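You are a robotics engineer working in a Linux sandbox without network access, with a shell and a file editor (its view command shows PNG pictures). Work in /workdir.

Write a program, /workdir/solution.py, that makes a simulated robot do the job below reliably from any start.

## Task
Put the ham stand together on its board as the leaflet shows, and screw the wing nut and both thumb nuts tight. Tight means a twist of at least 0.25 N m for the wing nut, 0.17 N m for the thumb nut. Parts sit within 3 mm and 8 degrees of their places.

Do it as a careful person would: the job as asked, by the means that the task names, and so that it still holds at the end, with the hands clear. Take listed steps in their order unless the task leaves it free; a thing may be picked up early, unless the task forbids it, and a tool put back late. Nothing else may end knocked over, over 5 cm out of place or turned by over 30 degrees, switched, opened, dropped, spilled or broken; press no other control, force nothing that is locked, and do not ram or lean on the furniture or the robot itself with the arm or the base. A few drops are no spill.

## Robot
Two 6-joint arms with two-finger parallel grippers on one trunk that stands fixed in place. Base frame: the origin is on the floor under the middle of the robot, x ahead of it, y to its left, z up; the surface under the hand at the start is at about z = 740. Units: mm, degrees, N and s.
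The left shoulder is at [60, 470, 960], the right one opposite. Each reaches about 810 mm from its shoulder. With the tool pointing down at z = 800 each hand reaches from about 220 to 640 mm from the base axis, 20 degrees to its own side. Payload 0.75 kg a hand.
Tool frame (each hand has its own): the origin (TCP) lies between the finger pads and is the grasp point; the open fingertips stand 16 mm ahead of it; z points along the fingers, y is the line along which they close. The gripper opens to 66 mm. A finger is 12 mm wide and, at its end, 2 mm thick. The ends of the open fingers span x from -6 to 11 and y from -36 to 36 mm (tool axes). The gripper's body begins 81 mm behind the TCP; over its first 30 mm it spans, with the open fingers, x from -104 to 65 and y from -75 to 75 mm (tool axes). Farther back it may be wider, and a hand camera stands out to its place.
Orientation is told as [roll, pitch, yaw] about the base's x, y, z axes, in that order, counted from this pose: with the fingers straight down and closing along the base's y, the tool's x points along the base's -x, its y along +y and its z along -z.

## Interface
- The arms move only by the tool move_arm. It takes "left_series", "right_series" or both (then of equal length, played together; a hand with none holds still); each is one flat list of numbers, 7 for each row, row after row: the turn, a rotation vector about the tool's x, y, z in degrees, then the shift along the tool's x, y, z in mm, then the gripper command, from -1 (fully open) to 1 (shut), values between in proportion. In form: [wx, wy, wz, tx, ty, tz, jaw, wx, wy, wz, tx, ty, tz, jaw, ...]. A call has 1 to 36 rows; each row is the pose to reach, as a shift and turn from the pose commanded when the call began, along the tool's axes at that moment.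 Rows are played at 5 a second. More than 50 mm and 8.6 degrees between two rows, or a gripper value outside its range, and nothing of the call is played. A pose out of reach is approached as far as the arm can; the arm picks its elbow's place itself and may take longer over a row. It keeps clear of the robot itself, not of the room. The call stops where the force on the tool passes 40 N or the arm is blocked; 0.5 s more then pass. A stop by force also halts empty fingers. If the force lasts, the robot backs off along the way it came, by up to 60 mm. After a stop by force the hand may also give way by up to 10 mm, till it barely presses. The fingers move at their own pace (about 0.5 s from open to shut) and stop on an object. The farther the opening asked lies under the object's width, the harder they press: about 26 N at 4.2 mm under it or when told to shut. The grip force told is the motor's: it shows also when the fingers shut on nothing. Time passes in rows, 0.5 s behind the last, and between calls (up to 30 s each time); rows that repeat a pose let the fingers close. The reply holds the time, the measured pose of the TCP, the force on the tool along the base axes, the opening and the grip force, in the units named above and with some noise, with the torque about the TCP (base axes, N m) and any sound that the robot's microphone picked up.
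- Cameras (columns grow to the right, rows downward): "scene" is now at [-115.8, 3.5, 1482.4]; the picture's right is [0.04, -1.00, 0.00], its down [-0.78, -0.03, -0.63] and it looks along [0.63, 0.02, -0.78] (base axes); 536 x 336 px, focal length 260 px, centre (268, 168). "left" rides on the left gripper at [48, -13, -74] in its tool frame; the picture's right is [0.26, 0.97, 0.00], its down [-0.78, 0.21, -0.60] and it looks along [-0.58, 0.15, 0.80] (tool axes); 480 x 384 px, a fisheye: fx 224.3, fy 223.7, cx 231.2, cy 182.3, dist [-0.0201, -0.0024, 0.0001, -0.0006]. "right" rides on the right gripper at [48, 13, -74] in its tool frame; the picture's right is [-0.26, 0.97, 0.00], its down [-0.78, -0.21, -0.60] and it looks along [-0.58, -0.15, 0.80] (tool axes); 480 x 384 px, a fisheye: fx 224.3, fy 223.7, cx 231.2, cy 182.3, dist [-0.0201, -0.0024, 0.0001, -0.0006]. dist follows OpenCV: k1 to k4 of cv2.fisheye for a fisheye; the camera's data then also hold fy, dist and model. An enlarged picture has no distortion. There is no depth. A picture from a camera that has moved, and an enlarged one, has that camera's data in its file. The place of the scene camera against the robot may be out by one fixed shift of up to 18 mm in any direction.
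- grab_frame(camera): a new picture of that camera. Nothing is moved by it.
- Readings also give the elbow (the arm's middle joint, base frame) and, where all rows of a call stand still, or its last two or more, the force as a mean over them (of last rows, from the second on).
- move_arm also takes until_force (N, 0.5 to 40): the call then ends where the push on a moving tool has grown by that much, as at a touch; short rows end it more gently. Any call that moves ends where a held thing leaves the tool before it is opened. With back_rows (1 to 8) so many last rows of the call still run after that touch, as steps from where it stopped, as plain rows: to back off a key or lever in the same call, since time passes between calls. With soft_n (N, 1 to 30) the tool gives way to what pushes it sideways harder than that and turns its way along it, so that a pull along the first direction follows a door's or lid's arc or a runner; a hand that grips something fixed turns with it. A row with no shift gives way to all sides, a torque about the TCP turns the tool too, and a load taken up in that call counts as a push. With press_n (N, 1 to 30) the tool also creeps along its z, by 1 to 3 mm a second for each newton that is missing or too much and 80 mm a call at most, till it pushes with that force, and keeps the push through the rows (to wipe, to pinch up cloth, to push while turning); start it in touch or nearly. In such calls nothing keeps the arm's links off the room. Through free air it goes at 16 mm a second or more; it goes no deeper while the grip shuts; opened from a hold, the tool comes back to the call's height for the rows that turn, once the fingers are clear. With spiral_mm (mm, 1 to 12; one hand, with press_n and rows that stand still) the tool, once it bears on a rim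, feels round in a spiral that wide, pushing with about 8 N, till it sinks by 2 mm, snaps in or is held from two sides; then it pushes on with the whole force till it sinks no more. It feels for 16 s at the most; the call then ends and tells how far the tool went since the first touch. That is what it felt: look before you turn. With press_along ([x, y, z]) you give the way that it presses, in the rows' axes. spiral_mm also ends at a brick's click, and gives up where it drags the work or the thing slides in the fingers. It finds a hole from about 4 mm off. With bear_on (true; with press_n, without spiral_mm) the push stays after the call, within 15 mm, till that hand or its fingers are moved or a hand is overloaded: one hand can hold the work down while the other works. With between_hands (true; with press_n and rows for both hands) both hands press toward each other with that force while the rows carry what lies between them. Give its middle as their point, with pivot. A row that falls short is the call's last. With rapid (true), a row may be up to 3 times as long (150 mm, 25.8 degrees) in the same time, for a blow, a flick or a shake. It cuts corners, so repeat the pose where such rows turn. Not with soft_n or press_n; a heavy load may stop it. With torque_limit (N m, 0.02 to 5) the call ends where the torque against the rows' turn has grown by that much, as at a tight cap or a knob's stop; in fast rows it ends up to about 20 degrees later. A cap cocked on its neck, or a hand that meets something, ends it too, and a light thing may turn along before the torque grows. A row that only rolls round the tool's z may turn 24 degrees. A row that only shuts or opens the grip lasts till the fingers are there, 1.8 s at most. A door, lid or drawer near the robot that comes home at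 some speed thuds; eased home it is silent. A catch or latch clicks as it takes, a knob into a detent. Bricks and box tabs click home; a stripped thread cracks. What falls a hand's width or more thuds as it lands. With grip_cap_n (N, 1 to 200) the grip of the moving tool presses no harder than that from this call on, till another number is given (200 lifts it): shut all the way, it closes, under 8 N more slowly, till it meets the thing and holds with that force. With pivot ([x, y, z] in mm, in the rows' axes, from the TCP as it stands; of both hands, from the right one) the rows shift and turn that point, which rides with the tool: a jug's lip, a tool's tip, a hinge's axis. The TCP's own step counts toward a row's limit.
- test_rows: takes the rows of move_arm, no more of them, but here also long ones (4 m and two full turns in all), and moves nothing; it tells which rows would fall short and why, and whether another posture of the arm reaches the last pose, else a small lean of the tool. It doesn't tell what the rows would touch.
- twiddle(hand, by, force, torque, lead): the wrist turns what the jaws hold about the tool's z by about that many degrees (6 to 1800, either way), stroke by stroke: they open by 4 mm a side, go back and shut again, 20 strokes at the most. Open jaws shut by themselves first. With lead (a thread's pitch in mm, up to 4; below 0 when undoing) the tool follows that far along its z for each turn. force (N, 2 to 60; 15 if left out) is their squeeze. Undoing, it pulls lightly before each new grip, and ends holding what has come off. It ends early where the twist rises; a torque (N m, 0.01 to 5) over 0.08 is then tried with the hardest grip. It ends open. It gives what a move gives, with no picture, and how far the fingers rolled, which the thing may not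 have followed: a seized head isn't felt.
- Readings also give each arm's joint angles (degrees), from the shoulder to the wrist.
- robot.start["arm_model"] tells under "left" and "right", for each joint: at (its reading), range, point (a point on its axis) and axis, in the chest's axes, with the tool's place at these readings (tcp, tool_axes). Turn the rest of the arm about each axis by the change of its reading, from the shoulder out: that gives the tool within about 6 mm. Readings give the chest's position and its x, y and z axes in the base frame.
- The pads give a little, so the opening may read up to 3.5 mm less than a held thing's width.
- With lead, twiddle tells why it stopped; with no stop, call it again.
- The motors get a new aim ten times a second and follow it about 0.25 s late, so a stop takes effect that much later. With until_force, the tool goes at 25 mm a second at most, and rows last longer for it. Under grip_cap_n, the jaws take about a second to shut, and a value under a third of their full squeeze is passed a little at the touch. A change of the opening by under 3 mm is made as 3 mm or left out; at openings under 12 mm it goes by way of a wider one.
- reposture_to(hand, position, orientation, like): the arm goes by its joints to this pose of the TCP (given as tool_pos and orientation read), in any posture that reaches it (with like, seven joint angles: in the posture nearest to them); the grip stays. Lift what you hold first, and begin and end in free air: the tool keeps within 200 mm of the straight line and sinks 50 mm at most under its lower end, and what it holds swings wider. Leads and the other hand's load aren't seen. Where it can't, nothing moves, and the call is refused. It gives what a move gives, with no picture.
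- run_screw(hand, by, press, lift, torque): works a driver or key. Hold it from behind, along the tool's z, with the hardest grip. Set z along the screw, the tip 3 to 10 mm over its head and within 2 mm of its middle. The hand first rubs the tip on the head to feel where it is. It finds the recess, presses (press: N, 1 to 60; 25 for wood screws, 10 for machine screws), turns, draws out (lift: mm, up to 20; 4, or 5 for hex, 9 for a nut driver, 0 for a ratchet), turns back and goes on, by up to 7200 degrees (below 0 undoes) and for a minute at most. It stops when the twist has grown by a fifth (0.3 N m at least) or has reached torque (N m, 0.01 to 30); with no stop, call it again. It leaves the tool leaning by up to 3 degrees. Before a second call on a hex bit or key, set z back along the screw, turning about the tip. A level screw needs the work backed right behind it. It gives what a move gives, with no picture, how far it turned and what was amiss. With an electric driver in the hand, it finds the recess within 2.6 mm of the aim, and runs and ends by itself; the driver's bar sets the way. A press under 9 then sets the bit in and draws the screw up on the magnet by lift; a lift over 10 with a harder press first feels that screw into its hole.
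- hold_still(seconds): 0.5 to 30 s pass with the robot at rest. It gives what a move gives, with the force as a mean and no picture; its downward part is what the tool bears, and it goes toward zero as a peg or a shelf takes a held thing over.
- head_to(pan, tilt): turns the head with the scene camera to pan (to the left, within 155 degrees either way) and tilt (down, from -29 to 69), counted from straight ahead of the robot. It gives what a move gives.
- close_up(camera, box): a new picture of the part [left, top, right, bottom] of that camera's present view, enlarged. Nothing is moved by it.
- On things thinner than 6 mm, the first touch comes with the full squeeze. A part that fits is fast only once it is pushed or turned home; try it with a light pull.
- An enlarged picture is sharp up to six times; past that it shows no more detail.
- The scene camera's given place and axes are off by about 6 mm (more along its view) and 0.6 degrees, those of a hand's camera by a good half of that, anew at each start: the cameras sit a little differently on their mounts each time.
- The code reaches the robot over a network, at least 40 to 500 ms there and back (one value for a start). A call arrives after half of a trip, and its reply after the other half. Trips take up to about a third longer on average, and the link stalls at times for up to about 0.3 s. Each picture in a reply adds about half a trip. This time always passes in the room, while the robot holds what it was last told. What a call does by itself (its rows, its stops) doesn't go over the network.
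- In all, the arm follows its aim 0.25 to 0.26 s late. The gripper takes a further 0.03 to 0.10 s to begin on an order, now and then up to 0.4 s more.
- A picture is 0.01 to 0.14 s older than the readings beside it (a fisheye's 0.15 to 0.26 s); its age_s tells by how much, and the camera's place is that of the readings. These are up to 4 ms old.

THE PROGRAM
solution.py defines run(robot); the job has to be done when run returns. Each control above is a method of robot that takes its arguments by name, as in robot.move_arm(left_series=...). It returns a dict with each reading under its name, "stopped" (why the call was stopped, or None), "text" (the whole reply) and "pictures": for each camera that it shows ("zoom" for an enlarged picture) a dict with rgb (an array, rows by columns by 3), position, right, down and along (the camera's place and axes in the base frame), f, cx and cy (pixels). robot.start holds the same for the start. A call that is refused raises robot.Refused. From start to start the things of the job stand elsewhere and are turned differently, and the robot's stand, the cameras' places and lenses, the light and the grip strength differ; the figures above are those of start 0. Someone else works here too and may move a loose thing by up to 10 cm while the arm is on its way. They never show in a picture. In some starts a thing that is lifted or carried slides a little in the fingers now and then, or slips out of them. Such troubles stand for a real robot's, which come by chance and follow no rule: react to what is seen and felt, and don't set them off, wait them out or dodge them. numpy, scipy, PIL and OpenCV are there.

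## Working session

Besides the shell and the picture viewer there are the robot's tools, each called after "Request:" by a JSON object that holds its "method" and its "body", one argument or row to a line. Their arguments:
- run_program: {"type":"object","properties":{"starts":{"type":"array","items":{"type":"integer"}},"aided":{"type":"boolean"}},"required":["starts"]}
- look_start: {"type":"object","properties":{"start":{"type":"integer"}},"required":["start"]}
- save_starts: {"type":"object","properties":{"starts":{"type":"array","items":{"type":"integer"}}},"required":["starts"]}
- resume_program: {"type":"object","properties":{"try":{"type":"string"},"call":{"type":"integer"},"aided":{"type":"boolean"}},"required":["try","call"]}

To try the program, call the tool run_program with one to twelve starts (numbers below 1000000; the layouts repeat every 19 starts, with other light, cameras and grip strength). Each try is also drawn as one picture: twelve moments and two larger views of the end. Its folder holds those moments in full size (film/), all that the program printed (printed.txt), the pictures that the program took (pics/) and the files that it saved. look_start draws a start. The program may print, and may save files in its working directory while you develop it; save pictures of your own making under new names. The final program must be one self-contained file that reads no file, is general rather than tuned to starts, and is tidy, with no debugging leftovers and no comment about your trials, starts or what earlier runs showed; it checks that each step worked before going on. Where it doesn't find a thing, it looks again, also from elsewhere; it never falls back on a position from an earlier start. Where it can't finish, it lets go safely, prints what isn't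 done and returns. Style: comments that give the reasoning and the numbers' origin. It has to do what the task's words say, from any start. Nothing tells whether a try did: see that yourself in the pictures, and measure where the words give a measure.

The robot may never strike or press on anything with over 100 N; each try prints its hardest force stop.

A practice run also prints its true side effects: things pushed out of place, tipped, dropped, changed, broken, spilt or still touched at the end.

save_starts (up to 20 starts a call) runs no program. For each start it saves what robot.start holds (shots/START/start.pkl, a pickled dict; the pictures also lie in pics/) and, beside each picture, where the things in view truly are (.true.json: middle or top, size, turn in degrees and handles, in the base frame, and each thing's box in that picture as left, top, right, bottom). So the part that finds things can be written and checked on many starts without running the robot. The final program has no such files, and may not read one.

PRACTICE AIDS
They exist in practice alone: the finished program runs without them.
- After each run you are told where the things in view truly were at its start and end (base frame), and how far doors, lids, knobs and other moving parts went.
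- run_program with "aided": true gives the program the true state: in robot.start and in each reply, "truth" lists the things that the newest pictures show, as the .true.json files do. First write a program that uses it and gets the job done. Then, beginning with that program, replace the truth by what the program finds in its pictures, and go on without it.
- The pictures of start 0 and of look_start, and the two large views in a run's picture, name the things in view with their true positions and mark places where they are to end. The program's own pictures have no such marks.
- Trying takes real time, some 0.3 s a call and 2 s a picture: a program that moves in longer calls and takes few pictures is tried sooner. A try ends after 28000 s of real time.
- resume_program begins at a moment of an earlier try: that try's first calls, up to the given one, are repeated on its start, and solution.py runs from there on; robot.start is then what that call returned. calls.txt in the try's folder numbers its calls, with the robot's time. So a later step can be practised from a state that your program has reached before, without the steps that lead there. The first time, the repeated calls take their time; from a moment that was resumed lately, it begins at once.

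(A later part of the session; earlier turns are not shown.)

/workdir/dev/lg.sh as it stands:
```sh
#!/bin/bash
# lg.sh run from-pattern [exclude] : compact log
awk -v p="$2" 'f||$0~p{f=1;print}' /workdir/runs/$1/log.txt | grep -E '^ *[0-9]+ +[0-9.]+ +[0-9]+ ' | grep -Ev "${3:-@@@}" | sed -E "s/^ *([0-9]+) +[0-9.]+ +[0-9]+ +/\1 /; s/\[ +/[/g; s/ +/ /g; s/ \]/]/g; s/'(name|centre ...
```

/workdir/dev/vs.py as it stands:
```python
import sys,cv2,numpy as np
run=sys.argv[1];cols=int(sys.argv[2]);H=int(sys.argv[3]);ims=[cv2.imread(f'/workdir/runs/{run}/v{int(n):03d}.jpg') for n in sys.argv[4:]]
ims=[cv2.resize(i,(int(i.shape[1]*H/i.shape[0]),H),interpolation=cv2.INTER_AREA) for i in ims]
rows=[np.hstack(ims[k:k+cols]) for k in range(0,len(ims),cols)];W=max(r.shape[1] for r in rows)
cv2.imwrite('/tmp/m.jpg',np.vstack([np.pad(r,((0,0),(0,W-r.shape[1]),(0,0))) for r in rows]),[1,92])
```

View /tmp/m.jpg

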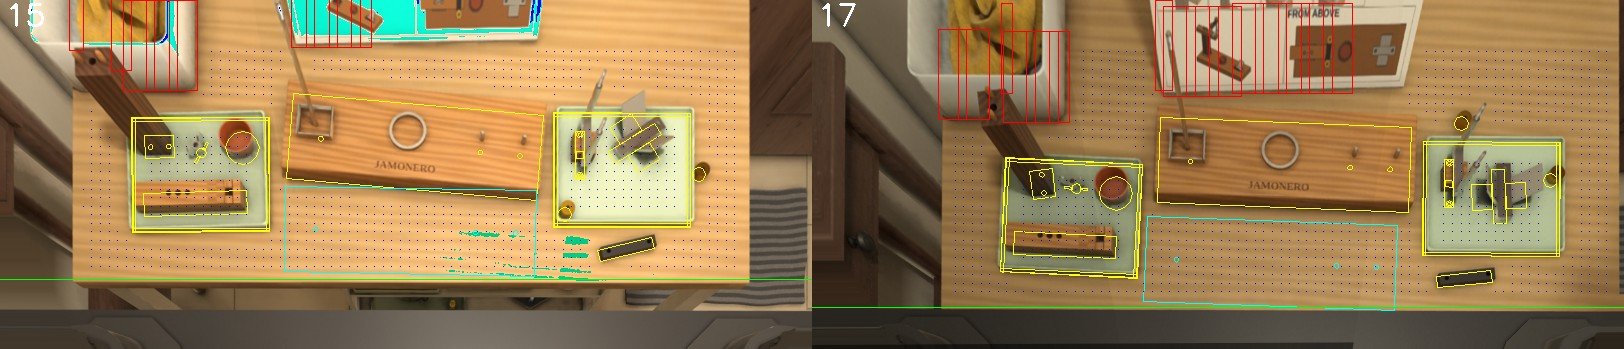

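Request:
{"method": "run_program", "body": {
  "starts": [38,39,40,42,45,50,51,52],
  "aided": true
}}

```text
start 38: the program ran to its end; ended at 5663 s after 3348 calls; force stops 0; side effects: ham nut1 is still touched; picture: runs/023_start38/film.png
truly, at the start (base frame, mm): ham stand board middle [524.0, -22.0, 844.0], turned -89.0 degrees; hip cradle middle [501.0, -389.0, 765.0], turned -91.0 degrees; drip dish middle [522.0, 312.0, 756.0], turned 92.0 degrees; dark upright middle [480.0, 446.0, 822.0], turned 76.0 degrees; stand arm middle [414.0, 368.0, 756.0], turned -86.0 degrees; hoof yoke middle [493.0, -315.0, 800.0], turned -90.0 degrees; clamp bar middle [318.0, -270.0, 746.0], turned -117.0 degrees; wing nut middle [489.0, 383.0, 756.0], turned 114.0 degrees; thumb nut middle [338.0, -369.0, 746.0], turned 136.0 degrees; thumb nut middle [486.0, -464.0, 752.0], turned -86.0 degrees; upright tray middle [465.0, 362.0, 746.0], turned -86.0 degrees; yoke tray middle [468.0, -390.0, 753.0], turned -90.0 degrees
truly, at the end (base frame, mm): ham stand board middle [345.0, 7.0, 844.0], turned -88.0 degrees; hip cradle middle [352.0, -142.0, 789.0], turned -87.0 degrees; drip dish middle [345.0, 16.0, 780.0], turned 60.0 degrees; dark upright middle [338.0, 172.0, 846.0], turned -88.0 degrees; stand arm middle [339.0, 156.0, 920.0], turned -87.0 degrees; hoof yoke middle [225.0, 577.0, 1036.0], turned -130.0 degrees; clamp bar middle [218.0, 579.0, 1069.0], turned 138.0 degrees; wing nut middle [338.0, 172.0, 940.0], turned 140.0 degrees; thumb nut middle [395.0, 393.0, 752.0], turned -10.0 degrees; thumb nut middle [241.0, 555.0, 1088.0], turned -152.0 degrees; bundle of envelopes middle [310.0, 850.0, 807.0], turned 80.0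 degrees; yoke tray middle [466.0, -390.0, 753.0], turned -90.0 degrees
truly, parts that move: right hall console drawer slides from 0 (shut) to 125 (open) mm: 0 at the start, 0 to 0 on the way, 0 at the end
Trouble: the dish is out of sight
Trouble: something is in the way
Trouble: something is in the way
Trouble: the thumb nut doesn't get tight
Trouble: the thumb nut doesn't get tight
Trouble: the thumb nut doesn't get tight
Trouble: the thumb nut doesn't get tight
Trouble: the thumb nut doesn't get tight
Trouble: the thumb nut doesn't get tight
Trouble: the thumb nut doesn't get tight
Trouble: the thumb nut doesn't get tight
Trouble: the thumb nut doesn't get tight
Not done: the thumb nut isn't on the stand; the thumb nut isn't tight
end 3348 calls 5662.00 s 7718 real

start 39: the program ran to its end; ended at 5150 s after 3737 calls; force stops 0; side effects: none; picture: runs/023_start39/film.png
truly, at the start (base frame, mm): ham stand board middle [407.0, 99.0, 844.0], turned -88.0 degrees; hip cradle middle [392.0, -288.0, 765.0], turned 81.0 degrees; drip dish middle [413.0, 385.0, 756.0], turned -90.0 degrees; dark upright middle [418.0, 530.0, 822.0], turned -90.0 degrees; stand arm middle [318.0, 470.0, 756.0], turned -90.0 degrees; hoof yoke middle [393.0, -205.0, 800.0], turned -90.0 degrees; clamp bar middle [300.0, -230.0, 752.0], turned -90.0 degrees; wing nut middle [418.0, 455.0, 756.0], turned -90.0 degrees; thumb nut middle [481.0, -160.0, 746.0], turned 158.0 degrees; thumb nut middle [255.0, -372.0, 746.0], turned -147.0 degrees; upright tray middle [368.0, 460.0, 746.0], turned -90.0 degrees; yoke tray middle [368.0, -280.0, 753.0], turned -90.0 degrees
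truly, at the end (base frame, mm): ham stand board middle [320.0, 79.0, 844.0], turned -88.0 degrees; hip cradle middle [326.0, -71.0, 789.0], turned 92.0 degrees; drip dish middle [321.0, 88.0, 780.0], turned 32.0 degrees; dark upright middle [315.0, 244.0, 846.0], turned 92.0 degrees; stand arm middle [315.0, 229.0, 920.0], turned -88.0 degrees; hoof yoke middle [318.0, 159.0, 964.0], turned -89.0 degrees; clamp bar middle [319.0, 159.0, 998.0], turned -178.0 degrees; wing nut middle [314.0, 244.0, 940.0], turned -36.0 degrees; thumb nut middle [354.0, 160.0, 1010.0], turned 162.0 degrees; thumb nut middle [282.0, 159.0, 1010.0], turned -156.0 degrees; upright tray middle [368.0, 460.0, 746.0], turned -90.0 degrees
truly, parts that move: right hall console drawer slides from 0 (shut) to 125 (open) mm: 0 at the start, 0 to 0 on the way, 0 at the end
Trouble: the thumb nut doesn't get tight
Trouble: the thumb nut doesn't get tight
Trouble: stopped in row 2 (left hand): the held thing left the tool; the commanded pose is now the measured one
Trouble: the thumb nut doesn't get tight
Trouble: the thumb nut doesn't get tight
Trouble: the thumb nut doesn't get tight
Trouble: the thumb nut doesn't get tight
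Trouble: the thumb nut doesn't get tight
Trouble: the thumb nut doesn't get tight
Trouble: the thumb nut doesn't get tight
Trouble: the thumb nut doesn't get tight
Trouble: stopped in row 1 (left hand): the held thing left the tool; the commanded pose is now the measured one
Not done: the thumb nut isn't tight
end 3737 calls 5149.70 s 7475 real

start 40: the program ran to its end; ended at 524 s after 418 calls; force stops 0; side effects: none; picture: runs/023_start40/film.png
truly, at the start (base frame, mm): ham stand board middle [517.0, -24.0, 844.0], turned -89.0 degrees; hip cradle middle [516.0, -437.0, 765.0], turned -32.0 degrees; drip dish middle [499.0, 278.0, 756.0], turned -173.0 degrees; dark upright middle [518.0, 430.0, 822.0], turned -90.0 degrees; stand arm middle [418.0, 370.0, 756.0], turned -90.0 degrees; hoof yoke middle [493.0, -305.0, 800.0], turned -90.0 degrees; clamp bar middle [323.0, -434.0, 746.0], turned -90.0 degrees; wing nut middle [582.0, 337.0, 753.0], turned 174.0 degrees; thumb nut middle [590.0, -276.0, 746.0], turned -178.0 degrees; thumb nut middle [396.0, -473.0, 752.0], turned -117.0 degrees; yoke tray middle [468.0, -380.0, 753.0], turned -90.0 degrees; upright tray middle [468.0, 360.0, 746.0], turned -90.0 degrees
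truly, at the end (base frame, mm): ham stand board middle [371.0, 10.0, 844.0], turned -88.0 degrees; hip cradle middle [377.0, -140.0, 789.0], turned -87.0 degrees; drip dish middle [372.0, 21.0, 780.0], turned 69.0 degrees; dark upright middle [365.0, 175.0, 846.0], turned 92.0 degrees; stand arm middle [366.0, 160.0, 920.0], turned -88.0 degrees; hoof yoke middle [493.0, -305.0, 800.0], turned -90.0 degrees; clamp bar middle [323.0, -434.0, 746.0], turned -90.0 degrees; wing nut middle [582.0, 337.0, 753.0], turned 174.0 degrees; thumb nut middle [590.0, -276.0, 746.0], turned -178.0 degrees; thumb nut middle [396.0, -473.0, 752.0], turned -117.0 degrees; bundle of envelopes middle [310.0, 850.0, 807.0], turned 80.0 degrees
truly, parts that move: right hall console drawer slides from 0 (shut) to 125 (open) mm: 0 at the start, 0 to 0 on the way, 0 at the end
Trouble: no hand can take the wing nut to its place
Trouble: no hand can take the wing nut to its place
Trouble: no hand can take the wing nut to its place
Trouble: no hand can take the wing nut to its place
Trouble: no hand can take the wing nut to its place
Trouble: no hand can take the wing nut to its place
Trouble: no hand can take the wing nut to its place
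Trouble: no hand can take the wing nut to its place
Trouble: no hand can take the wing nut to its place
Trouble: no hand can take the wing nut to its place
Trouble: no hand can take the wing nut to its place
Trouble: no hand can take the wing nut to its place
Not done: the wing nut isn't on the stand; the yoke isn't on the stand; the clamp bar isn't on the stand; the thumb nut isn't on the stand; the thumb nut isn't on the stand
end 418 calls 519.80 s 874 real

start 42: the program ran to its end; ended at 1571 s after 829 calls; force stops 0; side effects: none; picture: runs/023_start42/film.png
truly, at the start (base frame, mm): ham stand board middle [467.0, 96.0, 844.0], turned -94.0 degrees; hip cradle middle [548.0, -285.0, 759.0], turned 89.0 degrees; drip dish middle [463.0, 385.0, 756.0], turned -90.0 degrees; dark upright middle [468.0, 530.0, 822.0], turned -90.0 degrees; stand arm middle [368.0, 470.0, 756.0], turned -90.0 degrees; hoof yoke middle [430.0, -196.0, 800.0], turned -92.0 degrees; clamp bar middle [374.0, -252.0, 752.0], turned -174.0 degrees; wing nut middle [425.0, 453.0, 756.0], turned 156.0 degrees; thumb nut middle [420.0, -319.0, 752.0], turned 22.0 degrees; thumb nut middle [337.0, -357.0, 752.0], turned -92.0 degrees; upright tray middle [418.0, 460.0, 746.0], turned -90.0 degrees; yoke tray middle [402.0, -270.0, 753.0], turned -92.0 degrees
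truly, at the end (base frame, mm): ham stand board middle [307.0, 92.0, 844.0], turned -90.0 degrees; hip cradle middle [308.0, -57.0, 789.0], turned -89.0 degrees; drip dish middle [308.0, 101.0, 780.0], turned 61.0 degrees; dark upright middle [307.0, 256.0, 846.0], turned 90.0 degrees; stand arm middle [307.0, 241.0, 920.0], turned -90.0 degrees; hoof yoke middle [249.0, 196.0, 777.0], turned -122.0 degrees; clamp bar middle [415.0, 404.0, 752.0], turned 0.0 degrees; wing nut middle [306.0, 257.0, 940.0], turned 145.0 degrees; thumb nut middle [387.0, 463.0, 752.0], turned 172.0 degrees; thumb nut middle [403.0, 511.0, 752.0], turned -108.0 degrees; upright tray middle [418.0, 460.0, 746.0], turned -90.0 degrees
truly, parts that move: right hall console drawer slides from 0 (shut) to 125 (open) mm: 0 at the start, 0 to 0 on the way, 0 at the end
Trouble: the yoke isn't in the hand as it should be
Trouble: something is in the way
Trouble: the yoke isn't in the hand as it should be
Trouble: the yoke is nowhere to be seen
Trouble: the yoke is nowhere to be seen
Trouble: the yoke is nowhere to be seen
Trouble: the yoke is nowhere to be seen
Trouble: the yoke is out of sight
Trouble: no hand can take the yoke to its place
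Trouble: no hand can take the yoke to its place
Trouble: no hand can take the yoke to its place
Trouble: no hand can take the yoke to its place
Not done: the yoke isn't on the stand; the clamp bar isn't on the stand; the thumb nut isn't on the stand; the thumb nut isn't on the stand
end 829 calls 1570.70 s 2138 real

start 45: the program ran to its end; ended at 5171 s after 3922 calls; force stops 0; side effects: ham nut1 is still touched; picture: runs/023_start45/film.png
truly, at the start (base frame, mm): ham stand board middle [449.0, -13.0, 844.0], turned -115.0 degrees; hip cradle middle [513.0, -403.0, 765.0], turned 80.0 degrees; drip dish middle [486.0, 274.0, 756.0], turned 107.0 degrees; dark upright middle [518.0, 430.0, 822.0], turned -90.0 degrees; stand arm middle [418.0, 370.0, 756.0], turned -90.0 degrees; hoof yoke middle [508.0, -311.0, 800.0], turned -85.0 degrees; clamp bar middle [418.0, -344.0, 752.0], turned -85.0 degrees; thumb nut middle [325.0, -384.0, 746.0], turned -79.0 degrees; thumb nut middle [437.0, -483.0, 752.0], turned -85.0 degrees; upright tray middle [468.0, 360.0, 746.0], turned -90.0 degrees
truly, at the end (base frame, mm): ham stand board middle [346.0, 9.0, 844.0], turned -88.0 degrees; hip cradle middle [352.0, -141.0, 789.0], turned 93.0 degrees; drip dish middle [347.0, 19.0, 780.0], turned -101.0 degrees; dark upright middle [340.0, 174.0, 846.0], turned 93.0 degrees; stand arm middle [341.0, 158.0, 920.0], turned -87.0 degrees; hoof yoke middle [244.0, 579.0, 1026.0], turned -127.0 degrees; clamp bar middle [228.0, 582.0, 1056.0], turned -44.0 degrees; wing nut middle [340.0, 174.0, 940.0], turned 37.0 degrees; thumb nut middle [340.0, 348.0, 746.0], turned -9.0 degrees; thumb nut middle [246.0, 559.0, 1080.0], turned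 -152.0 degrees; bundle of envelopes middle [310.0, 850.0, 807.0], turned 80.0 degrees
truly, parts that move: right hall console drawer slides from 0 (shut) to 125 (open) mm: 0 at the start, 0 to 0 on the way, 0 at the end
Trouble: the thumb nut doesn't get tight
Trouble: the thumb nut doesn't get tight
Trouble: the thumb nut doesn't get tight
Trouble: the thumb nut doesn't get tight
Trouble: the thumb nut doesn't get tight
Trouble: the thumb nut doesn't get tight
Trouble: the thumb nut doesn't get tight
Trouble: the thumb nut doesn't get tight
Trouble: the thumb nut doesn't get tight
Trouble: the thumb nut doesn't get tight
Trouble: the thumb nut doesn't get tight
Trouble: the thumb nut doesn't get tight
Not done: the thumb nut isn't on the stand; the thumb nut isn't tight
end 3922 calls 5170.30 s 7329 real

start 50: the program ran to its end; ended at 486 s after 400 calls; force stops 0; side effects: none; picture: runs/023_start50/film.png
truly, at the start (base frame, mm): ham stand board middle [416.0, 83.0, 844.0], turned -90.0 degrees; hip cradle middle [409.0, -306.0, 765.0], turned -139.0 degrees; drip dish middle [413.0, 385.0, 756.0], turned -90.0 degrees; dark upright middle [425.0, 519.0, 822.0], turned 3.0 degrees; stand arm middle [318.0, 470.0, 756.0], turned -90.0 degrees; hoof yoke middle [411.0, -214.0, 800.0], turned -95.0 degrees; clamp bar middle [239.0, -242.0, 746.0], turned -90.0 degrees; wing nut middle [482.0, 417.0, 752.0], turned -26.0 degrees; thumb nut middle [311.0, -246.0, 752.0], turned 169.0 degrees; thumb nut middle [310.0, -371.0, 752.0], turned -95.0 degrees; upright tray middle [368.0, 460.0, 746.0], turned -90.0 degrees; ham stand leaflet middle [650.0, 87.0, 873.0], turned -97.0 degrees; yoke tray middle [379.0, -287.0, 753.0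], turned -95.0 degrees; yellow t-shirt middle [641.0, 568.0, 777.0], its own corners (two of the hem, then the upper outer ends) [[638.0, 572.0, 769.0], [647.0, 563.0, 746.0], [663.0, 637.0, 746.0], [652.0, 488.0, 766.0]], the middle of its top edge [703.0, 572.0, 750.0], 21% lying open
truly, at the end (base frame, mm): ham stand board middle [309.0, 75.0, 844.0], turned -89.0 degrees; hip cradle middle [310.0, -75.0, 789.0], turned -89.0 degrees; drip dish middle [310.0, 86.0, 780.0], turned 60.0 degrees; dark upright middle [306.0, 240.0, 846.0], turned 90.0 degrees; stand arm middle [307.0, 225.0, 920.0], turned -90.0 degrees; hoof yoke middle [411.0, -214.0, 800.0], turned -95.0 degrees; clamp bar middle [239.0, -242.0, 746.0], turned -90.0 degrees; wing nut middle [482.0, 417.0, 752.0], turned -26.0 degrees; thumb nut middle [311.0, -246.0, 752.0], turned 169.0 degrees; thumb nut middle [310.0, -371.0, 752.0], turned -95.0 degrees; upright tray middle [368.0, 460.0, 746.0], turned -90.0 degrees
Trouble: no hand can take the wing nut to its place
Trouble: no hand can take the wing nut to its place
Trouble: no hand can take the wing nut to its place
Trouble: no hand can take the wing nut to its place
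Trouble: no hand can take the wing nut to its place
Trouble: no hand can take the wing nut to its place
Trouble: no hand can take the wing nut to its place
Trouble: no hand can take the wing nut to its place
Trouble: no hand can take the wing nut to its place
Trouble: no hand can take the wing nut to its place
Trouble: no hand can take the wing nut to its place
Trouble: no hand can take the wing nut to its place
Not done: the wing nut isn't on the stand; the yoke isn't on the stand; the clamp bar isn't on the stand; the thumb nut isn't on the stand; the thumb nut isn't on the stand
end 400 calls 478.60 s 840 real

start 51: the program ran to its end; ended at 482 s after 417 calls; force stops 1, the hardest at 44 N; side effects: ham upright is still touched; picture: runs/023_start51/film.png
truly, at the start (base frame, mm): ham stand board middle [463.0, -48.0, 844.0], turned -90.0 degrees; hip cradle middle [466.0, -448.0, 765.0], turned 13.0 degrees; drip dish middle [463.0, 235.0, 756.0], turned -90.0 degrees; dark upright middle [468.0, 380.0, 822.0], turned -90.0 degrees; stand arm middle [375.0, 300.0, 756.0], turned 89.0 degrees; hoof yoke middle [449.0, -357.0, 800.0], turned -91.0 degrees; clamp bar middle [364.0, -427.0, 752.0], turned -63.0 degrees; wing nut middle [446.0, 291.0, 756.0], turned -165.0 degrees; thumb nut middle [275.0, -298.0, 746.0], turned 142.0 degrees; thumb nut middle [359.0, -520.0, 752.0], turned -91.0 degrees; yoke tray middle [423.0, -431.0, 753.0], turned -91.0 degrees; upright tray middle [418.0, 310.0, 746.0], turned -90.0 degrees; ham stand leaflet middle [738.0, -121.0, 873.0], turned -86.0 degrees
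truly, at the end (base frame, mm): ham stand board middle [389.0, 195.0, 844.0], turned -104.0 degrees; hip cradle middle [352.0, 50.0, 789.0], turned 76.0 degrees; drip dish middle [392.0, 204.0, 780.0], turned 106.0 degrees; dark upright middle [241.0, 565.0, 1228.0], turned -180.0 degrees; stand arm middle [403.0, 530.0, 756.0], turned 75.0 degrees; hoof yoke middle [449.0, -357.0, 800.0], turned -91.0 degrees; clamp bar middle [364.0, -427.0, 752.0], turned -63.0 degrees; wing nut middle [470.0, 505.0, 756.0], turned -179.0 degrees; thumb nut middle [363.0, -585.0, 746.0], turned -7.0 degrees; thumb nut middle [359.0, -520.0, 752.0], turned -91.0 degrees; yoke tray middle [423.0, -431.0, 753.0], turned -91.0 degrees
truly, parts that move: right hall console drawer slides from 0 (shut) to 125 (open) mm: 0 at the start, 0 to 0 on the way, 0 at the end
Trouble: the upright isn't in the hand as it should be
Trouble: stopped in row 13 (left hand): the force on the tool passed its limit at 44 N (the readings are from after the stop); the commanded pose is now the measured one
Trouble: the left hand finds no free way
Trouble: the left hand finds no free way
Trouble: the left hand finds no free way
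Trouble: the left hand finds no free way
Trouble: the left hand finds no free way
Trouble: the left hand finds no free way
Trouble: the left hand finds no free way
Trouble: the left hand finds no free way
Trouble: the left hand finds no free way
Trouble: the left hand finds no free way
Not done: the upright isn't on the stand; the arm isn't on the stand; the wing nut isn't on the stand; the yoke isn't on the stand; the clamp bar isn't on the stand; the thumb nut isn't on the stand; the thumb nut isn't on the stand
end 417 calls 481.70 s 929 real

start 52: the program ran to its end; ended at 1100 s after 671 calls; force stops 1, the hardest at 40 N; side effects: wash basket tipped; wash basket on the floor; wash basket was pushed out of place; picture: runs/023_start52/film.png
truly, at the start (base frame, mm): ham stand board middle [433.0, -58.0, 844.0], turned 78.0 degrees; hip cradle middle [556.0, -454.0, 759.0], turned -80.0 degrees; drip dish middle [463.0, 235.0, 756.0], turned -90.0 degrees; dark upright middle [447.0, 394.0, 822.0], turned -146.0 degrees; stand arm middle [368.0, 320.0, 756.0], turned -90.0 degrees; hoof yoke middle [428.0, -351.0, 800.0], turned -91.0 degrees; clamp bar middle [334.0, -375.0, 752.0], turned -91.0 degrees; wing nut middle [468.0, 305.0, 756.0], turned -90.0 degrees; thumb nut middle [391.0, -484.0, 752.0], turned 35.0 degrees; thumb nut middle [339.0, -515.0, 752.0], turned -91.0 degrees; yoke tray middle [402.0, -426.0, 753.0], turned -91.0 degrees; ham stand leaflet middle [738.0, -60.0, 873.0], turned -90.0 degrees; upright tray middle [418.0, 310.0, 746.0], turned -90.0 degrees
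truly, at the end (base frame, mm): ham stand board middle [376.0, 742.0, 681.0], turned 106.0 degrees; hip cradle middle [346.0, 810.0, 538.0], turned 106.0 degrees; drip dish middle [378.0, 692.0, 640.0], turned -171.0 degrees; dark upright middle [410.0, 633.0, 802.0], turned 90.0 degrees; stand arm middle [366.0, 322.0, 756.0], turned -90.0 degrees; hoof yoke middle [428.0, -351.0, 800.0], turned -91.0 degrees; clamp bar middle [334.0, -375.0, 752.0], turned -91.0 degrees; wing nut middle [466.0, 307.0, 756.0], turned -90.0 degrees; thumb nut middle [391.0, -484.0, 752.0], turned 35.0 degrees; thumb nut middle [339.0, -515.0, 752.0], turned -91.0 degrees; bundle of envelopes middle [260.0, 800.0, 807.0], turned 80.0 degrees; yoke tray middle [402.0, -426.0, 753.0], turned -91.0 degrees; snake plant middle [490.0, 830.0, 1050.0], turned 0.0 degrees
truly, parts that move: right hall console drawer slides from 0 (shut) to 125 (open) mm: 0 at the start, 0 to 0 on the way, 0 at the end
Trouble: nothing met the hand on its way down
Trouble: stopped in row 8 (left hand): the force on the tool passed its limit at 40 N (the readings are from after the stop); the commanded pose is now the measured one
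Trouble: stopped in row 26 (left hand): the held thing left the tool; the commanded pose is now the measured one
Trouble: the upright is nowhere to be seen
Trouble: the upright is nowhere to be seen
Trouble: the upright is nowhere to be seen
Trouble: the upright is nowhere to be seen
Trouble: the upright is nowhere to be seen
Trouble: the upright is nowhere to be seen
Trouble: the upright is nowhere to be seen
Trouble: the upright is nowhere to be seen
Trouble: the upright is nowhere to be seen
Not done: the upright isn't on the stand; the arm isn't on the stand; the wing nut isn't on the stand; the yoke isn't on the stand; the clamp bar isn't on the stand; the thumb nut isn't on the stand; the thumb nut isn't on the stand
end 671 calls 1099.50 s 1603 real
```

```bash
cd /workdir; cat /tmp/mon.txt | awk 'NR%15==2'; pkill -f mon.sh; du -sh runs/023* | tail -3; df -h . | tail -1; grep -n "checkpoint" runs/023_start39/log.txt | awk '{print $2,$3,$6}' | tr '\n' ';'; W=170 dev/lg.sh 023_start39 'checkpoint s7' 'arrive|in hand|TRUTH (hip|drip|dark|stand|wing|board)' | head -120
```

```text
75M	runs/023_start50
79M	runs/023_start51
116M	runs/023_start52
/dev/vda        252G  3.5G   78G   5% /
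34 75.4 s1;107 213.9 s2;149 285.4 s3;191 356.4 s4;226 404.1 s5;255 450.9 s6a;345 599.9 s6;514 1012.6 s7;548 1068.6 s8;592 1148.5 s9a;3359.2 4821 2315;3405.1 4896 2345;514 checkpoint s7 514
514 fetch clamp bar left lean 0 w 20 cost 2.40 [387. 406. 746.] to [314. 160. 991.]
514 travel right [250. -560. 1100.] via 0 18
515 travel left [391. 406. 812.] via 0 18
517 v203 left 0.81 clamp bar:216:0.81 moved [0.73 0.19]
519 v204 left 0.89 clamp bar:211:0.89 moved [0.14 0.06]
521 v205 left 0.90 clamp bar:188:0.90 moved [0.22 0.05]
521 grasp clamp bar miss [0.79 0.54 -0.27] 0.18
522 width 18.80 of 20
524 v206 left 0.79 clamp bar:102:0.79 moved [0.33 1.34]
524 travel left [307. 220. 1055.] via 1 18
527 v207 left 0.82 clamp bar:62:0.82 moved [0.14 0.67]
527 v208 left 0.79 board:67:0.73 cradle:67:0.86 dish:9:0.53 upright:35:0.77 arm:64:0.79 wing nut:31:0.61 yoke:76:0.90 moved [1.41 0.18]
528 v209 scene 0.81 board:10:0.74 arm:86:0.97 wing nut:82:0.44 yoke:179:0.91 clamp bar:75:0.82 moved [0.2 0.04]
528 travel left [309. 160. 1045.] via 0 18
530 v210 left 0.80 clamp bar:61:0.80 moved [0.2 0.52]
530 v211 left 0.79 board:70:0.81 cradle:72:0.89 dish:8:0.71 upright:48:0.69 arm:65:0.82 wing nut:33:0.62 yoke:26:0.85 moved [0.78 0.17]
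531 v212 scene 0.80 board:10:0.84 arm:88:0.91 wing nut:86:0.44 yoke:137:0.92 clamp bar:75:0.88 moved [0.04 0.02]
531 line up clamp bar [0.14 -0.56 11.03] miss 5.00 doubt 0.48
536 v213 left 0.77 clamp bar:61:0.77 moved [0.11 0.4]
536 v214 left 0.81 board:72:0.76 cradle:72:0.92 dish:8:0.52 upright:48:0.81 arm:64:0.86 wing nut:36:0.59 yoke:24:0.94 moved [0.22 0.03]
537 v215 scene 0.80 board:10:0.76 arm:95:0.89 wing nut:86:0.41 yoke:128:0.95 clamp bar:73:0.88 moved [0.01 0.01]
537 line up clamp bar [0.39 0.04 2.32] miss 0.69 doubt 0.45
538 entered clamp bar [-0.03 0.09 16.85] of 24
539 touch 19.85 17.48
540 touch 22.85 17.50
541 v216 left 0.76 clamp bar:58:0.76 moved [0.27 0.77]
541 v217 left 0.80 board:76:0.74 cradle:73:0.89 dish:14:0.78 upright:55:0.81 arm:66:0.93 wing nut:47:0.49 yoke:37:0.87 moved [0.48 0.03]
542 v218 scene 0.85 board:29:0.89 upright:25:1.00 arm:194:0.94 wing nut:86:0.47 yoke:104:0.91 clamp bar:57:0.92 moved [0.2 0.02]
542 down clamp bar [1. -0.36 -0.82] [-0.39 0.13 0.32]
546 v219 left 0.82 board:112:0.85 cradle:108:0.84 dish:39:0.98 upright:79:0.80 arm:91:0.94 wing nut:62:0.44 yoke:75:0.94 clamp bar:148:0.78 moved [0.37 0.07]
547 v220 scene 0.85 board:28:0.88 upright:23:1.00 arm:197:0.94 wing nut:86:0.43 yoke:138:0.91 clamp bar:108:0.87 moved [0.1 0.04]
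547 fitted clamp bar [0.15 -0.23 0.07] [-0.87 -0.3 0.07]
548 TRUTH hoof yoke [-80.1 -0.2 224.] -1.00 {0, [912, 1016]}
548 TRUTH clamp bar [-80. 0.8 258.] -90.00 {0, [992, 1004]}
548 checkpoint s8 548
548 fetch thumb nut left lean 0 w 24 cost 2.10 [503. 347. 740.] to [350. 161. 1003.]
548 travel left [503. 346. 806.] via 3 18
551 v221 left 0.92 thumb nut:293:0.92 moved [2.83 0.08]
554 v222 left 0.96 thumb nut:305:0.96 moved [0.67 0.06]
558 v223 left 0.99 thumb nut:305:0.99 moved [0.32 0.01]
558 grasp thumb nut miss [0.46 -0.15 0.51] 0.35
559 width 22.40 of 24
561 v224 left 0.99 thumb nut:203:0.99 moved [1.56 0.35]
561 travel left [349. 161. 1046.] via 2 18
563 v225 left 0.97 thumb nut:94:0.97 moved [0.32 0.29]
563 v226 left 0.87 board:38:0.86 dish:24:0.99 arm:91:0.78 yoke:115:0.85 clamp bar:147:0.91 moved [0.71 0.02]
564 v227 scene 0.86 arm:49:0.93 wing nut:30:0.46 yoke:71:0.94 clamp bar:142:0.92 thumb nut:30:0.70 moved [0.16 0.01]
564 line up thumb nut [-2.34 2.42 13.27] miss 7.39 doubt 0.42
569 v228 left 0.98 thumb nut:91:0.98 moved [0.27 0.46]
569 v229 left 0.88 board:47:0.82 dish:37:0.96 upright:8:0.77 arm:103:0.75 yoke:160:0.90 clamp bar:115:0.97 moved [0.57 0.07]
570 v230 scene 0.85 board:9:0.77 arm:51:0.92 wing nut:46:0.50 yoke:62:0.98 clamp bar:139:0.90 thumb nut:29:0.75 moved [0.13 0.03]
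570 line up thumb nut [-0.17 0.6 1.91] miss 0.99 doubt 0.39
575 v231 left 0.98 thumb nut:94:0.98 moved [0.35 0.36]
575 v232 left 0.85 board:48:0.86 dish:37:0.97 upright:8:0.94 arm:102:0.76 yoke:161:0.88 clamp bar:116:0.86 moved [0.38 0.05]
576 v233 scene 0.85 board:9:0.86 arm:51:0.91 wing nut:46:0.52 yoke:64:0.97 clamp bar:139:0.91 thumb nut:30:0.66 moved [0.05 0.01]
576 line up thumb nut [1.13 0.14 3.39] miss 1.23 doubt 0.38
580 v234 left 0.98 thumb nut:94:0.98 moved [0.28 0.35]
580 v235 left 0.88 board:49:0.82 dish:40:0.97 upright:8:0.67 arm:104:0.77 yoke:160:0.90 clamp bar:119:0.94 moved [0.15 0.02]
581 v236 scene 0.85 board:9:0.86 arm:51:0.92 wing nut:47:0.50 yoke:62:0.96 clamp bar:137:0.92 thumb nut:30:0.71 moved [0.03 0.01]
581 line up thumb nut [0.18 -0.1 2.58] miss 0.38 doubt 0.37
582 entered thumb nut [0.79 -0.75 7.58] of 12
583 touch 10.58 1.39
584 v237 left 0.93 thumb nut:91:0.93 moved [1.03 1.05]
584 v238 left 0.83 board:56:0.82 dish:47:0.91 upright:16:0.82 arm:86:0.80 yoke:169:0.80 clamp bar:98:0.87 moved [0.26 0.06]
585 v239 scene 0.82 board:10:0.80 arm:53:0.91 wing nut:62:0.43 yoke:64:0.94 clamp bar:136:0.91 thumb nut:29:0.76 moved [0.06 0.02]
585 down thumb nut [0.23 -1.49 7.77] [1.33 -2.59 0.61]
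586 roll 180 q5 58.34 z 1026.90 F [0.3, 1, 14.1] M [0.01, 0.36, 0.1] w 22.40
590 v240 left 0.83 board:86:0.86 cradle:180:0.82 arm:65:0.83 yoke:157:0.77 clamp bar:106:0.86 thumb nut:143:0.84 moved [0.79 0.13]
591 v241 scene 0.79 arm:23:0.85 yoke:58:0.83 clamp bar:110:0.87 thumb nut:80:0.64 moved [0.04 0.02]
591 fitted thumb nut [-0.58 -1.2 6.87] [-3.86 4.69 179.36]
592 TRUTH hoof yoke [-80. 0.8 224.] -2.00 {0, [912, 1016]}
592 TRUTH clamp bar [-80. 0.8 258.] 89.00 {0, [992, 1004]}
592 TRUTH thumb nut [-78.8 36.8 275.] -85.00 {0, [1009, 1021]}
592 checkpoint s9a 592
592 travel left [352. 160. 1049.] via 1 18
595 v242 left 0.77 board:89:0.83 dish:76:0.93 upright:21:0.71 arm:121:0.81 wing nut:33:0.52 yoke:140:0.79 clamp bar:148:0.80 thumb nut:123:0.58 moved [0.31 0.03]
599 roll 0 q5 -122.45 z 1022.18 F [-1.3, 0.8, -1.9] M [-0.04, -0.01, -0.01] w 38.40
600 v243 left 0.75 board:60:0.79 dish:67:0.89 arm:79:0.77 wing nut:16:0.50 yoke:144:0.73 clamp bar:127:0.73 thumb nut:102:0.70 moved [0.47 0.07]
600 wound [-1.21 -1.36 7.24] hand [-0.68 0.44 0.02] 0.38
603 roll 243 q5 119.91 z 1021.99 F [-1.7, 1.6, 0.3] M [-0.08, -0.16, 0.11] w 22.00
605 roll -243 q5 -122.28 z 1022.32 F [-0.3, 0.3, -0.9] M [0.04, 0.09, -0.08] w 38.20
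606 v244 left 0.78 board:61:0.79 dish:68:0.89 upright:9:0.87 arm:81:0.72 wing nut:18:0.42 yoke:144:0.77 clamp bar:127:0.73 thumb nut:103:0.86 moved [0.71 0.11]
606 wound [-1.05 -1.7 7.06] hand [-0.78 1.46 -0.06] 0.79
609 roll 242 q5 119.41 z 1022.56 F [-0.6, 0.1, -0.6] M [0.11, 0.05, 0.08] w 23.80
611 roll -242 q5 -121.60 z 1023.00 F [-1.4, 2.9, -1.6] M [0, -0.05, -0.07] w 37.60
612 v245 left 0.80 board:63:0.81 dish:68:0.89 upright:8:0.92 arm:80:0.74 wing nut:8:0.53 yoke:145:0.80 clamp bar:124:0.76 thumb nut:103:0.88 moved [1.01 0.12]
612 wound [-0.57 -1.59 6.73] hand [0.19 0.66 0.49] 0.81
615 roll 242 q5 119.46 z 1022.59 F [-2.1, 1.6, -0.1] M [-0.02, -0.1, 0.1] w 23.60
617 roll -242 q5 -122.16 z 1022.78 F [-1.1, 0.2, -1.9] M [-0.01, -0.1, -0.06] w 38.60
618 v246 left 0.80 board:69:0.82 dish:69:0.89 upright:9:0.69 arm:81:0.77 wing nut:18:0.55 yoke:149:0.76 clamp bar:121:0.75 thumb nut:105:0.93 moved [0.73 0.13]
618 wound [-0.45 -1.65 6.26] hand [0.21 -0.02 0.56] 1.09
621 roll 242 q5 119.77 z 1022.47 F [-2.4, 2.6, 0.1] M [-0.01, -0.09, 0.09] w 22.20
623 roll -242 q5 -121.68 z 1022.70 F [1.4, -2.7, 0.8] M [0.02, 0.03, -0.13] w 38.20
624 v247 left 0.81 board:67:0.86 dish:70:0.88 upright:11:0.72 arm:83:0.75 wing nut:16:0.63 yoke:148:0.78 clamp bar:121:0.76 thumb nut:105:0.94 moved [0.24 0.25]
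624 wound [-0.37 -1.64 5.67] hand [-0.2 -0.42 0.28] 1.19
627 roll 242 q5 119.31 z 1022.19 F [-4.5, 2.8, -0.4] M [-0.06, -0.14, 0.08] w 23.80
629 roll -242 q5 -121.61 z 1022.38 F [0, -0.2, -0.7] M [-0.04, -0.01, -0.11] w 37.80
630 v248 left 0.83 board:67:0.83 dish:69:0.89 upright:9:0.99 arm:80:0.75 wing nut:9:0.59 yoke:149:0.80 clamp bar:121:0.78 thumb nut:102:0.95 moved [0.73 0.11]
630 wound [-0.23 -1.51 5.14] hand [0.45 0.55 0.03] 0.97
633 roll 242 q5 119.34 z 1022.14 F [-0.5, 0.7, -0.6] M [-0.01, -0.05, 0.12] w 22.20
635 roll -242 q5 -121.67 z 1022.53 F [-2.7, 2.5, -2.1] M [-0.01, -0.1, -0.09] w 38.40
636 v249 left 0.82 board:68:0.82 dish:69:0.89 upright:11:0.90 arm:84:0.77 wing nut:16:0.62 yoke:149:0.76 clamp bar:119:0.79 thumb nut:103:0.94 moved [0.71 0.13]
636 wound [-0.23 -1.53 4.41] hand [-0.04 1.57 -0.05] 0.78
639 roll 242 q5 119.20 z 1022.08 F [-4, 4.2, -0.3] M [0.02, 0.04, 0.13] w 22.20
641 roll -242 q5 -122.05 z 1022.09 F [1.5, -1.1, 1.5] M [0.08, 0, -0.06] w 38.20
642 v250 left 0.82 board:70:0.86 dish:71:0.88 upright:11:0.93 arm:84:0.77 wing nut:13:0.58 yoke:155:0.78 clamp bar:120:0.77 thumb nut:104:0.92 moved [0.68 0.06]
642 wound [-0.04 -1.37 3.8] hand [0.8 -0.55 -0.2] 1.03
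645 roll 242 q5 119.17 z 1022.49 F [0.4, -0.1, 1.3] M [0.05, 0.03, 0.12] w 22.20
647 roll -242 q5 -121.58 z 1022.21 F [0.3, -0.8, 0.6] M [-0.01, 0.05, -0.07] w 38.40
648 v251 left 0.83 board:70:0.83 dish:72:0.88 upright:12:0.93 arm:84:0.79 wing nut:9:0.63 yoke:156:0.80 clamp bar:121:0.76 thumb nut:105:0.93 moved [0.52 0.1]
648 wound [-0.07 -1.49 3.01] hand [1.11 0.7 -0.16] 0.82
651 STOPPED move_arm stopped in row 4 (left hand): the torque grew by the amount asked; the commanded pose is now the measured one
651 roll 242 q5 -55.13 z 1022.82 F [-0.9, 2.4, 2] M [0.19, 0.03, -0.28] w 23.60
654 roll -67 q5 -122.06 z 1022.66 F [-0.2, 1.3, -2.2] M [-0.09, -0.08, -0.09] w 37.40
655 v252 left 0.64 board:72:0.85 dish:73:0.89 upright:11:0.92 arm:88:0.72 wing nut:10:0.64 yoke:161:0.48 clamp bar:124:0.25 thumb nut:105:0.92 moved [0.46 0.11]
655 wound [-0.43 -1.18 3.35] hand [0.6 -2.71 0.31] 0.30
660 STOPPED move_arm stopped in row 3 (left hand): the torque grew by the amount asked; the commanded pose is now the measured one
660 roll 242 q5 -111.54 z 1021.88 F [-0.5, -1, 0.6] M [0.02, 0.12, -0.06] w 0.00
663 roll -10 q5 -122.43 z 1021.88 F [1.4, -1.5, -0.7] M [-0.1, -0.02, -0.08] w 38.00cat: /tmp/mon.txt: No such file or directory
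```

```bash
cd /workdir; W=150 dev/lg.sh 023_start39 '^ 660 ' 'arrive|in hand|roll -|TRUTH (hip|drip|dark|stand|wing|board)' | sed -E 's/board:.*yoke/yoke/; s/STOPPED move_arm stopped in/ST/; s/; the commanded.*//' | head -40; python3 dev/vs.py 023_start39 4 380 243 251 252 253 254 255 256 257
```

```text
660 ST row 3 (left hand): the torque grew by the amount asked
660 roll 242 q5 -111.54 z 1021.88 F [-0.5, -1, 0.6] M [0.02, 0.12, -0.06] w 0.00
664 v253 left 0.66 yoke:165:0.52 clamp bar:122:0.29 thumb nut:108:0.92 moved [
664 wound [-0.4 -1.26 3.35] hand [0.73 -1.98 -0.34] 0.84
667 ST row 3 (left hand): the torque grew by the amount asked
667 roll 242 q5 -108.02 z 1022.32 F [0.9, -1.9, 1.4] M [0.03, 0.14, -0.07] w 0.00
671 v254 left 0.65 yoke:174:0.52 clamp bar:119:0.29 thumb nut:109:0.96 moved [
671 wound [-0.42 -1.26 3.5] hand [-2.01 -3.41 0.2] 1.04
676 ST row 3 (left hand): the torque grew by the amount asked
676 roll 242 q5 -112.33 z 1022.02 F [-0.4, -0.2, -0.3] M [-0.01, 0.01, -0.11] w 22.20
680 v255 left 0.64 yoke:162:0.47 clamp bar:124:0.27 thumb nut:105:0.94 moved [
680 wound [-0.44 -1.15 3.6] hand [-0.41 -1.88 -0.27] 0.50
683 ST row 3 (left hand): the torque grew by the amount asked
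683 roll 242 q5 -106.41 z 1023.15 F [-0.4, -0.9, 0.3] M [-0.04, 0.1, -0.07] w 0.00
687 v256 left 0.66 yoke:168:0.55 clamp bar:119:0.29 thumb nut:110:0.94 moved [
687 wound [-0.37 -1.23 3.55] hand [-1.4 -4.66 0.68] 1.17
692 ST row 3 (left hand): the torque grew by the amount asked
692 roll 242 q5 -106.76 z 1023.49 F [0.7, -1.3, 0.2] M [0.01, 0.13, -0.04] w 22.60
696 v257 left 0.63 yoke:166:0.45 clamp bar:125:0.25 thumb nut:107:0.91 moved [
696 wound [-0.67 -1.13 3.82] hand [-1.03 -2.93 1.01] 0.57
701 ST row 3 (left hand): the torque grew by the amount asked
701 roll 242 q5 -108.24 z 1022.85 F [0.6, -0.7, -0.7] M [-0.07, -0.01, -0.11] w 22.40
705 v258 left 0.65 yoke:164:0.51 clamp bar:125:0.25 thumb nut:107:0.92 moved [
705 wound [-0.43 -1.06 3.39] hand [-0.32 -0.04 0.46] 0.75
708 ST row 3 (left hand): the torque grew by the amount asked
708 roll 242 q5 -108.31 z 1023.56 F [0, 0.4, -0.2] M [-0.01, 0.01, -0.07] w 22.40
712 v259 left 0.67 yoke:162:0.55 clamp bar:123:0.26 thumb nut:107:0.95 moved [
712 wound [-0.4 -1.09 3.39] hand [-1.38 -0.35 1.03] 1.14
715 ST row 3 (left hand): the torque grew by the amount asked
715 roll 242 q5 -107.65 z 1023.99 F [-4.4, 2.1, 0.2] M [-0.02, 0.03, -0.06] w 0.00
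719 v260 left 0.70 yoke:164:0.67 clamp bar:121:0.31 thumb nut:113:0.94 moved [
719 wound [-0.09 -1.19 3.22] hand [-0.27 -2.16 1.66] 1.98
724 ST row 3 (left hand): the torque grew by the amount asked
724 roll 242 q5 -106.23 z 1021.71 F [0, 1.8, -0.5] M [-0.04, 0.03, -0.28] w 22.20
728 v261 left 0.65 yoke:167:0.50 clamp bar:126:0.28 thumb nut:105:0.93 moved [
728 wound [-0.28 -1.01 3.34] hand [-0.07 -2.91 -0.29] 0.38
734 ST row 4 (left hand): the torque grew by the amount asked
734 roll 243 q5 -92.71 z 1023.27 F [-1.3, -1.6, 1.5] M [-0.04, 0.02, -0.05] w 0.00
738 v262 left 0.81 yoke:159:0.78 clamp bar:117:0.80 thumb nut:108:0.91 moved [
738 wound [-0.13 -1.16 3.24] hand [0.1 -0.6 1.69] 1.46
```

View /tmp/m.jpg

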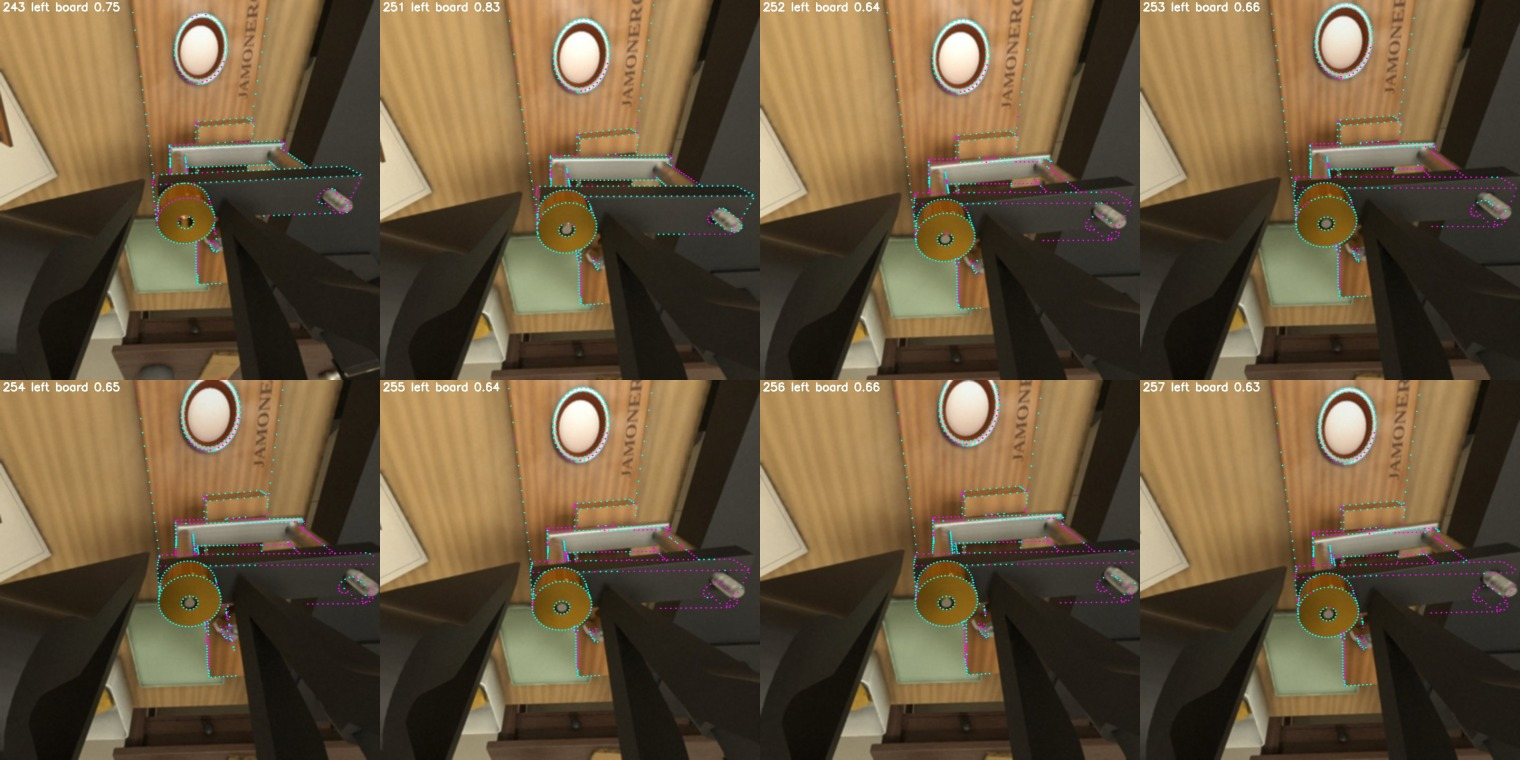

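```bash
cd /workdir; ls runs/023_start39 | grep -v '^v[0-9]' ; ls runs/023_start39/pics | wc -l; sed -n '655,668p' runs/023_start39/calls.txt | cut -c1-220; ls runs/023_start39/pics | sed -n '250,262p'; grep -c "w 0.00" runs/023_start{38,39,45}/log.txt; W=150 dev/lg.sh 023_start45 'checkpoint s9a' 'arrive|in hand|roll -|TRUTH| v[0-9]' | sed -E 's/STOPPED move_arm stopped in/ST/; s/; the commanded.*//' | sed -n '1,200p' | grep -n -B6 -A8 -m1 TROUBLE
```

```text
calls.txt
ck_s1.pkl
ck_s10a.pkl
ck_s2.pkl
ck_s3.pkl
ck_s4.pkl
ck_s5.pkl
ck_s6.pkl
ck_s6a.pkl
ck_s7.pkl
ck_s8.pkl
ck_s9.pkl
ck_s9a.pkl
film
film.png
log.txt
pics
printed.txt
solution.py
1440
655 1261.0 s close_up
656 1263.8 s move_arm
657 1266.2 s move_arm
658 1267.1 s move_arm
659 1268.4 s move_arm
660 1269.4 s move_arm
661 1270.3 s move_arm
662 1271.5 s move_arm
663 1272.6 s move_arm
664 1272.8 s close_up
665 1274.1 s move_arm
666 1275.7 s move_arm
667 1276.8 s move_arm
668 1277.7 s move_arm
1445_zoom.png
1451_zoom.json
1451_zoom.png
1458_zoom.json
1458_zoom.png
145_zoom.json
145_zoom.png
1467_zoom.json
1467_zoom.png
146_zoom.json
146_zoom.png
1474_zoom.json
1474_zoom.png
runs/023_start38/log.txt:64
runs/023_start39/log.txt:59
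runs/023_start45/log.txt:191
80-805 wound [-0.63 0.72 3.49] hand [-1.6 -2.44 1.63] 0.60
81-810 ST row 3 (left hand): the torque grew by the amount asked
82-810 roll 240 q5 -102.34 z 1023.69 F [-1.1, 0.9, -0.7] M [-0.05, -0.03, -0.08] w 22.80
83-814 wound [-0.54 0.58 3.64] hand [-1.57 -1.34 0.35] 0.76
84-817 ST row 3 (left hand): the torque grew by the amount asked
85-817 roll 240 q5 -101.23 z 1023.35 F [-2.1, 1.4, -0.5] M [-0.05, 0.05, -0.07] w 0.00
86:818 TROUBLE the thumb nut doesn't get tight ['tighten']
87-822 travel left [250. 560. 1100.] via 0 18
88-834 travel left [380. 86. 1050.] via 0 18
89-841 roll 0 q5 -119.88 z 1022.94 F [-0.4, 0.3, -0.9] M [0.04, -0.01, 0.05] w 38.00
90-842 wound [-0.54 0.75 3.61] hand [-0.7 -0.42 0.49] 0.25
91-845 ST row 3 (left hand): the torque grew by the amount asked
92-845 roll 240 q5 -101.55 z 1023.37 F [-1.3, 0.6, 0.1] M [-0.06, 0, -0.04] w 0.00
93-849 wound [-0.57 0.8 3.49] hand [-1.18 -2.85 1.21] 0.45
94-854 ST row 3 (left hand): the torque grew by the amount asked
```

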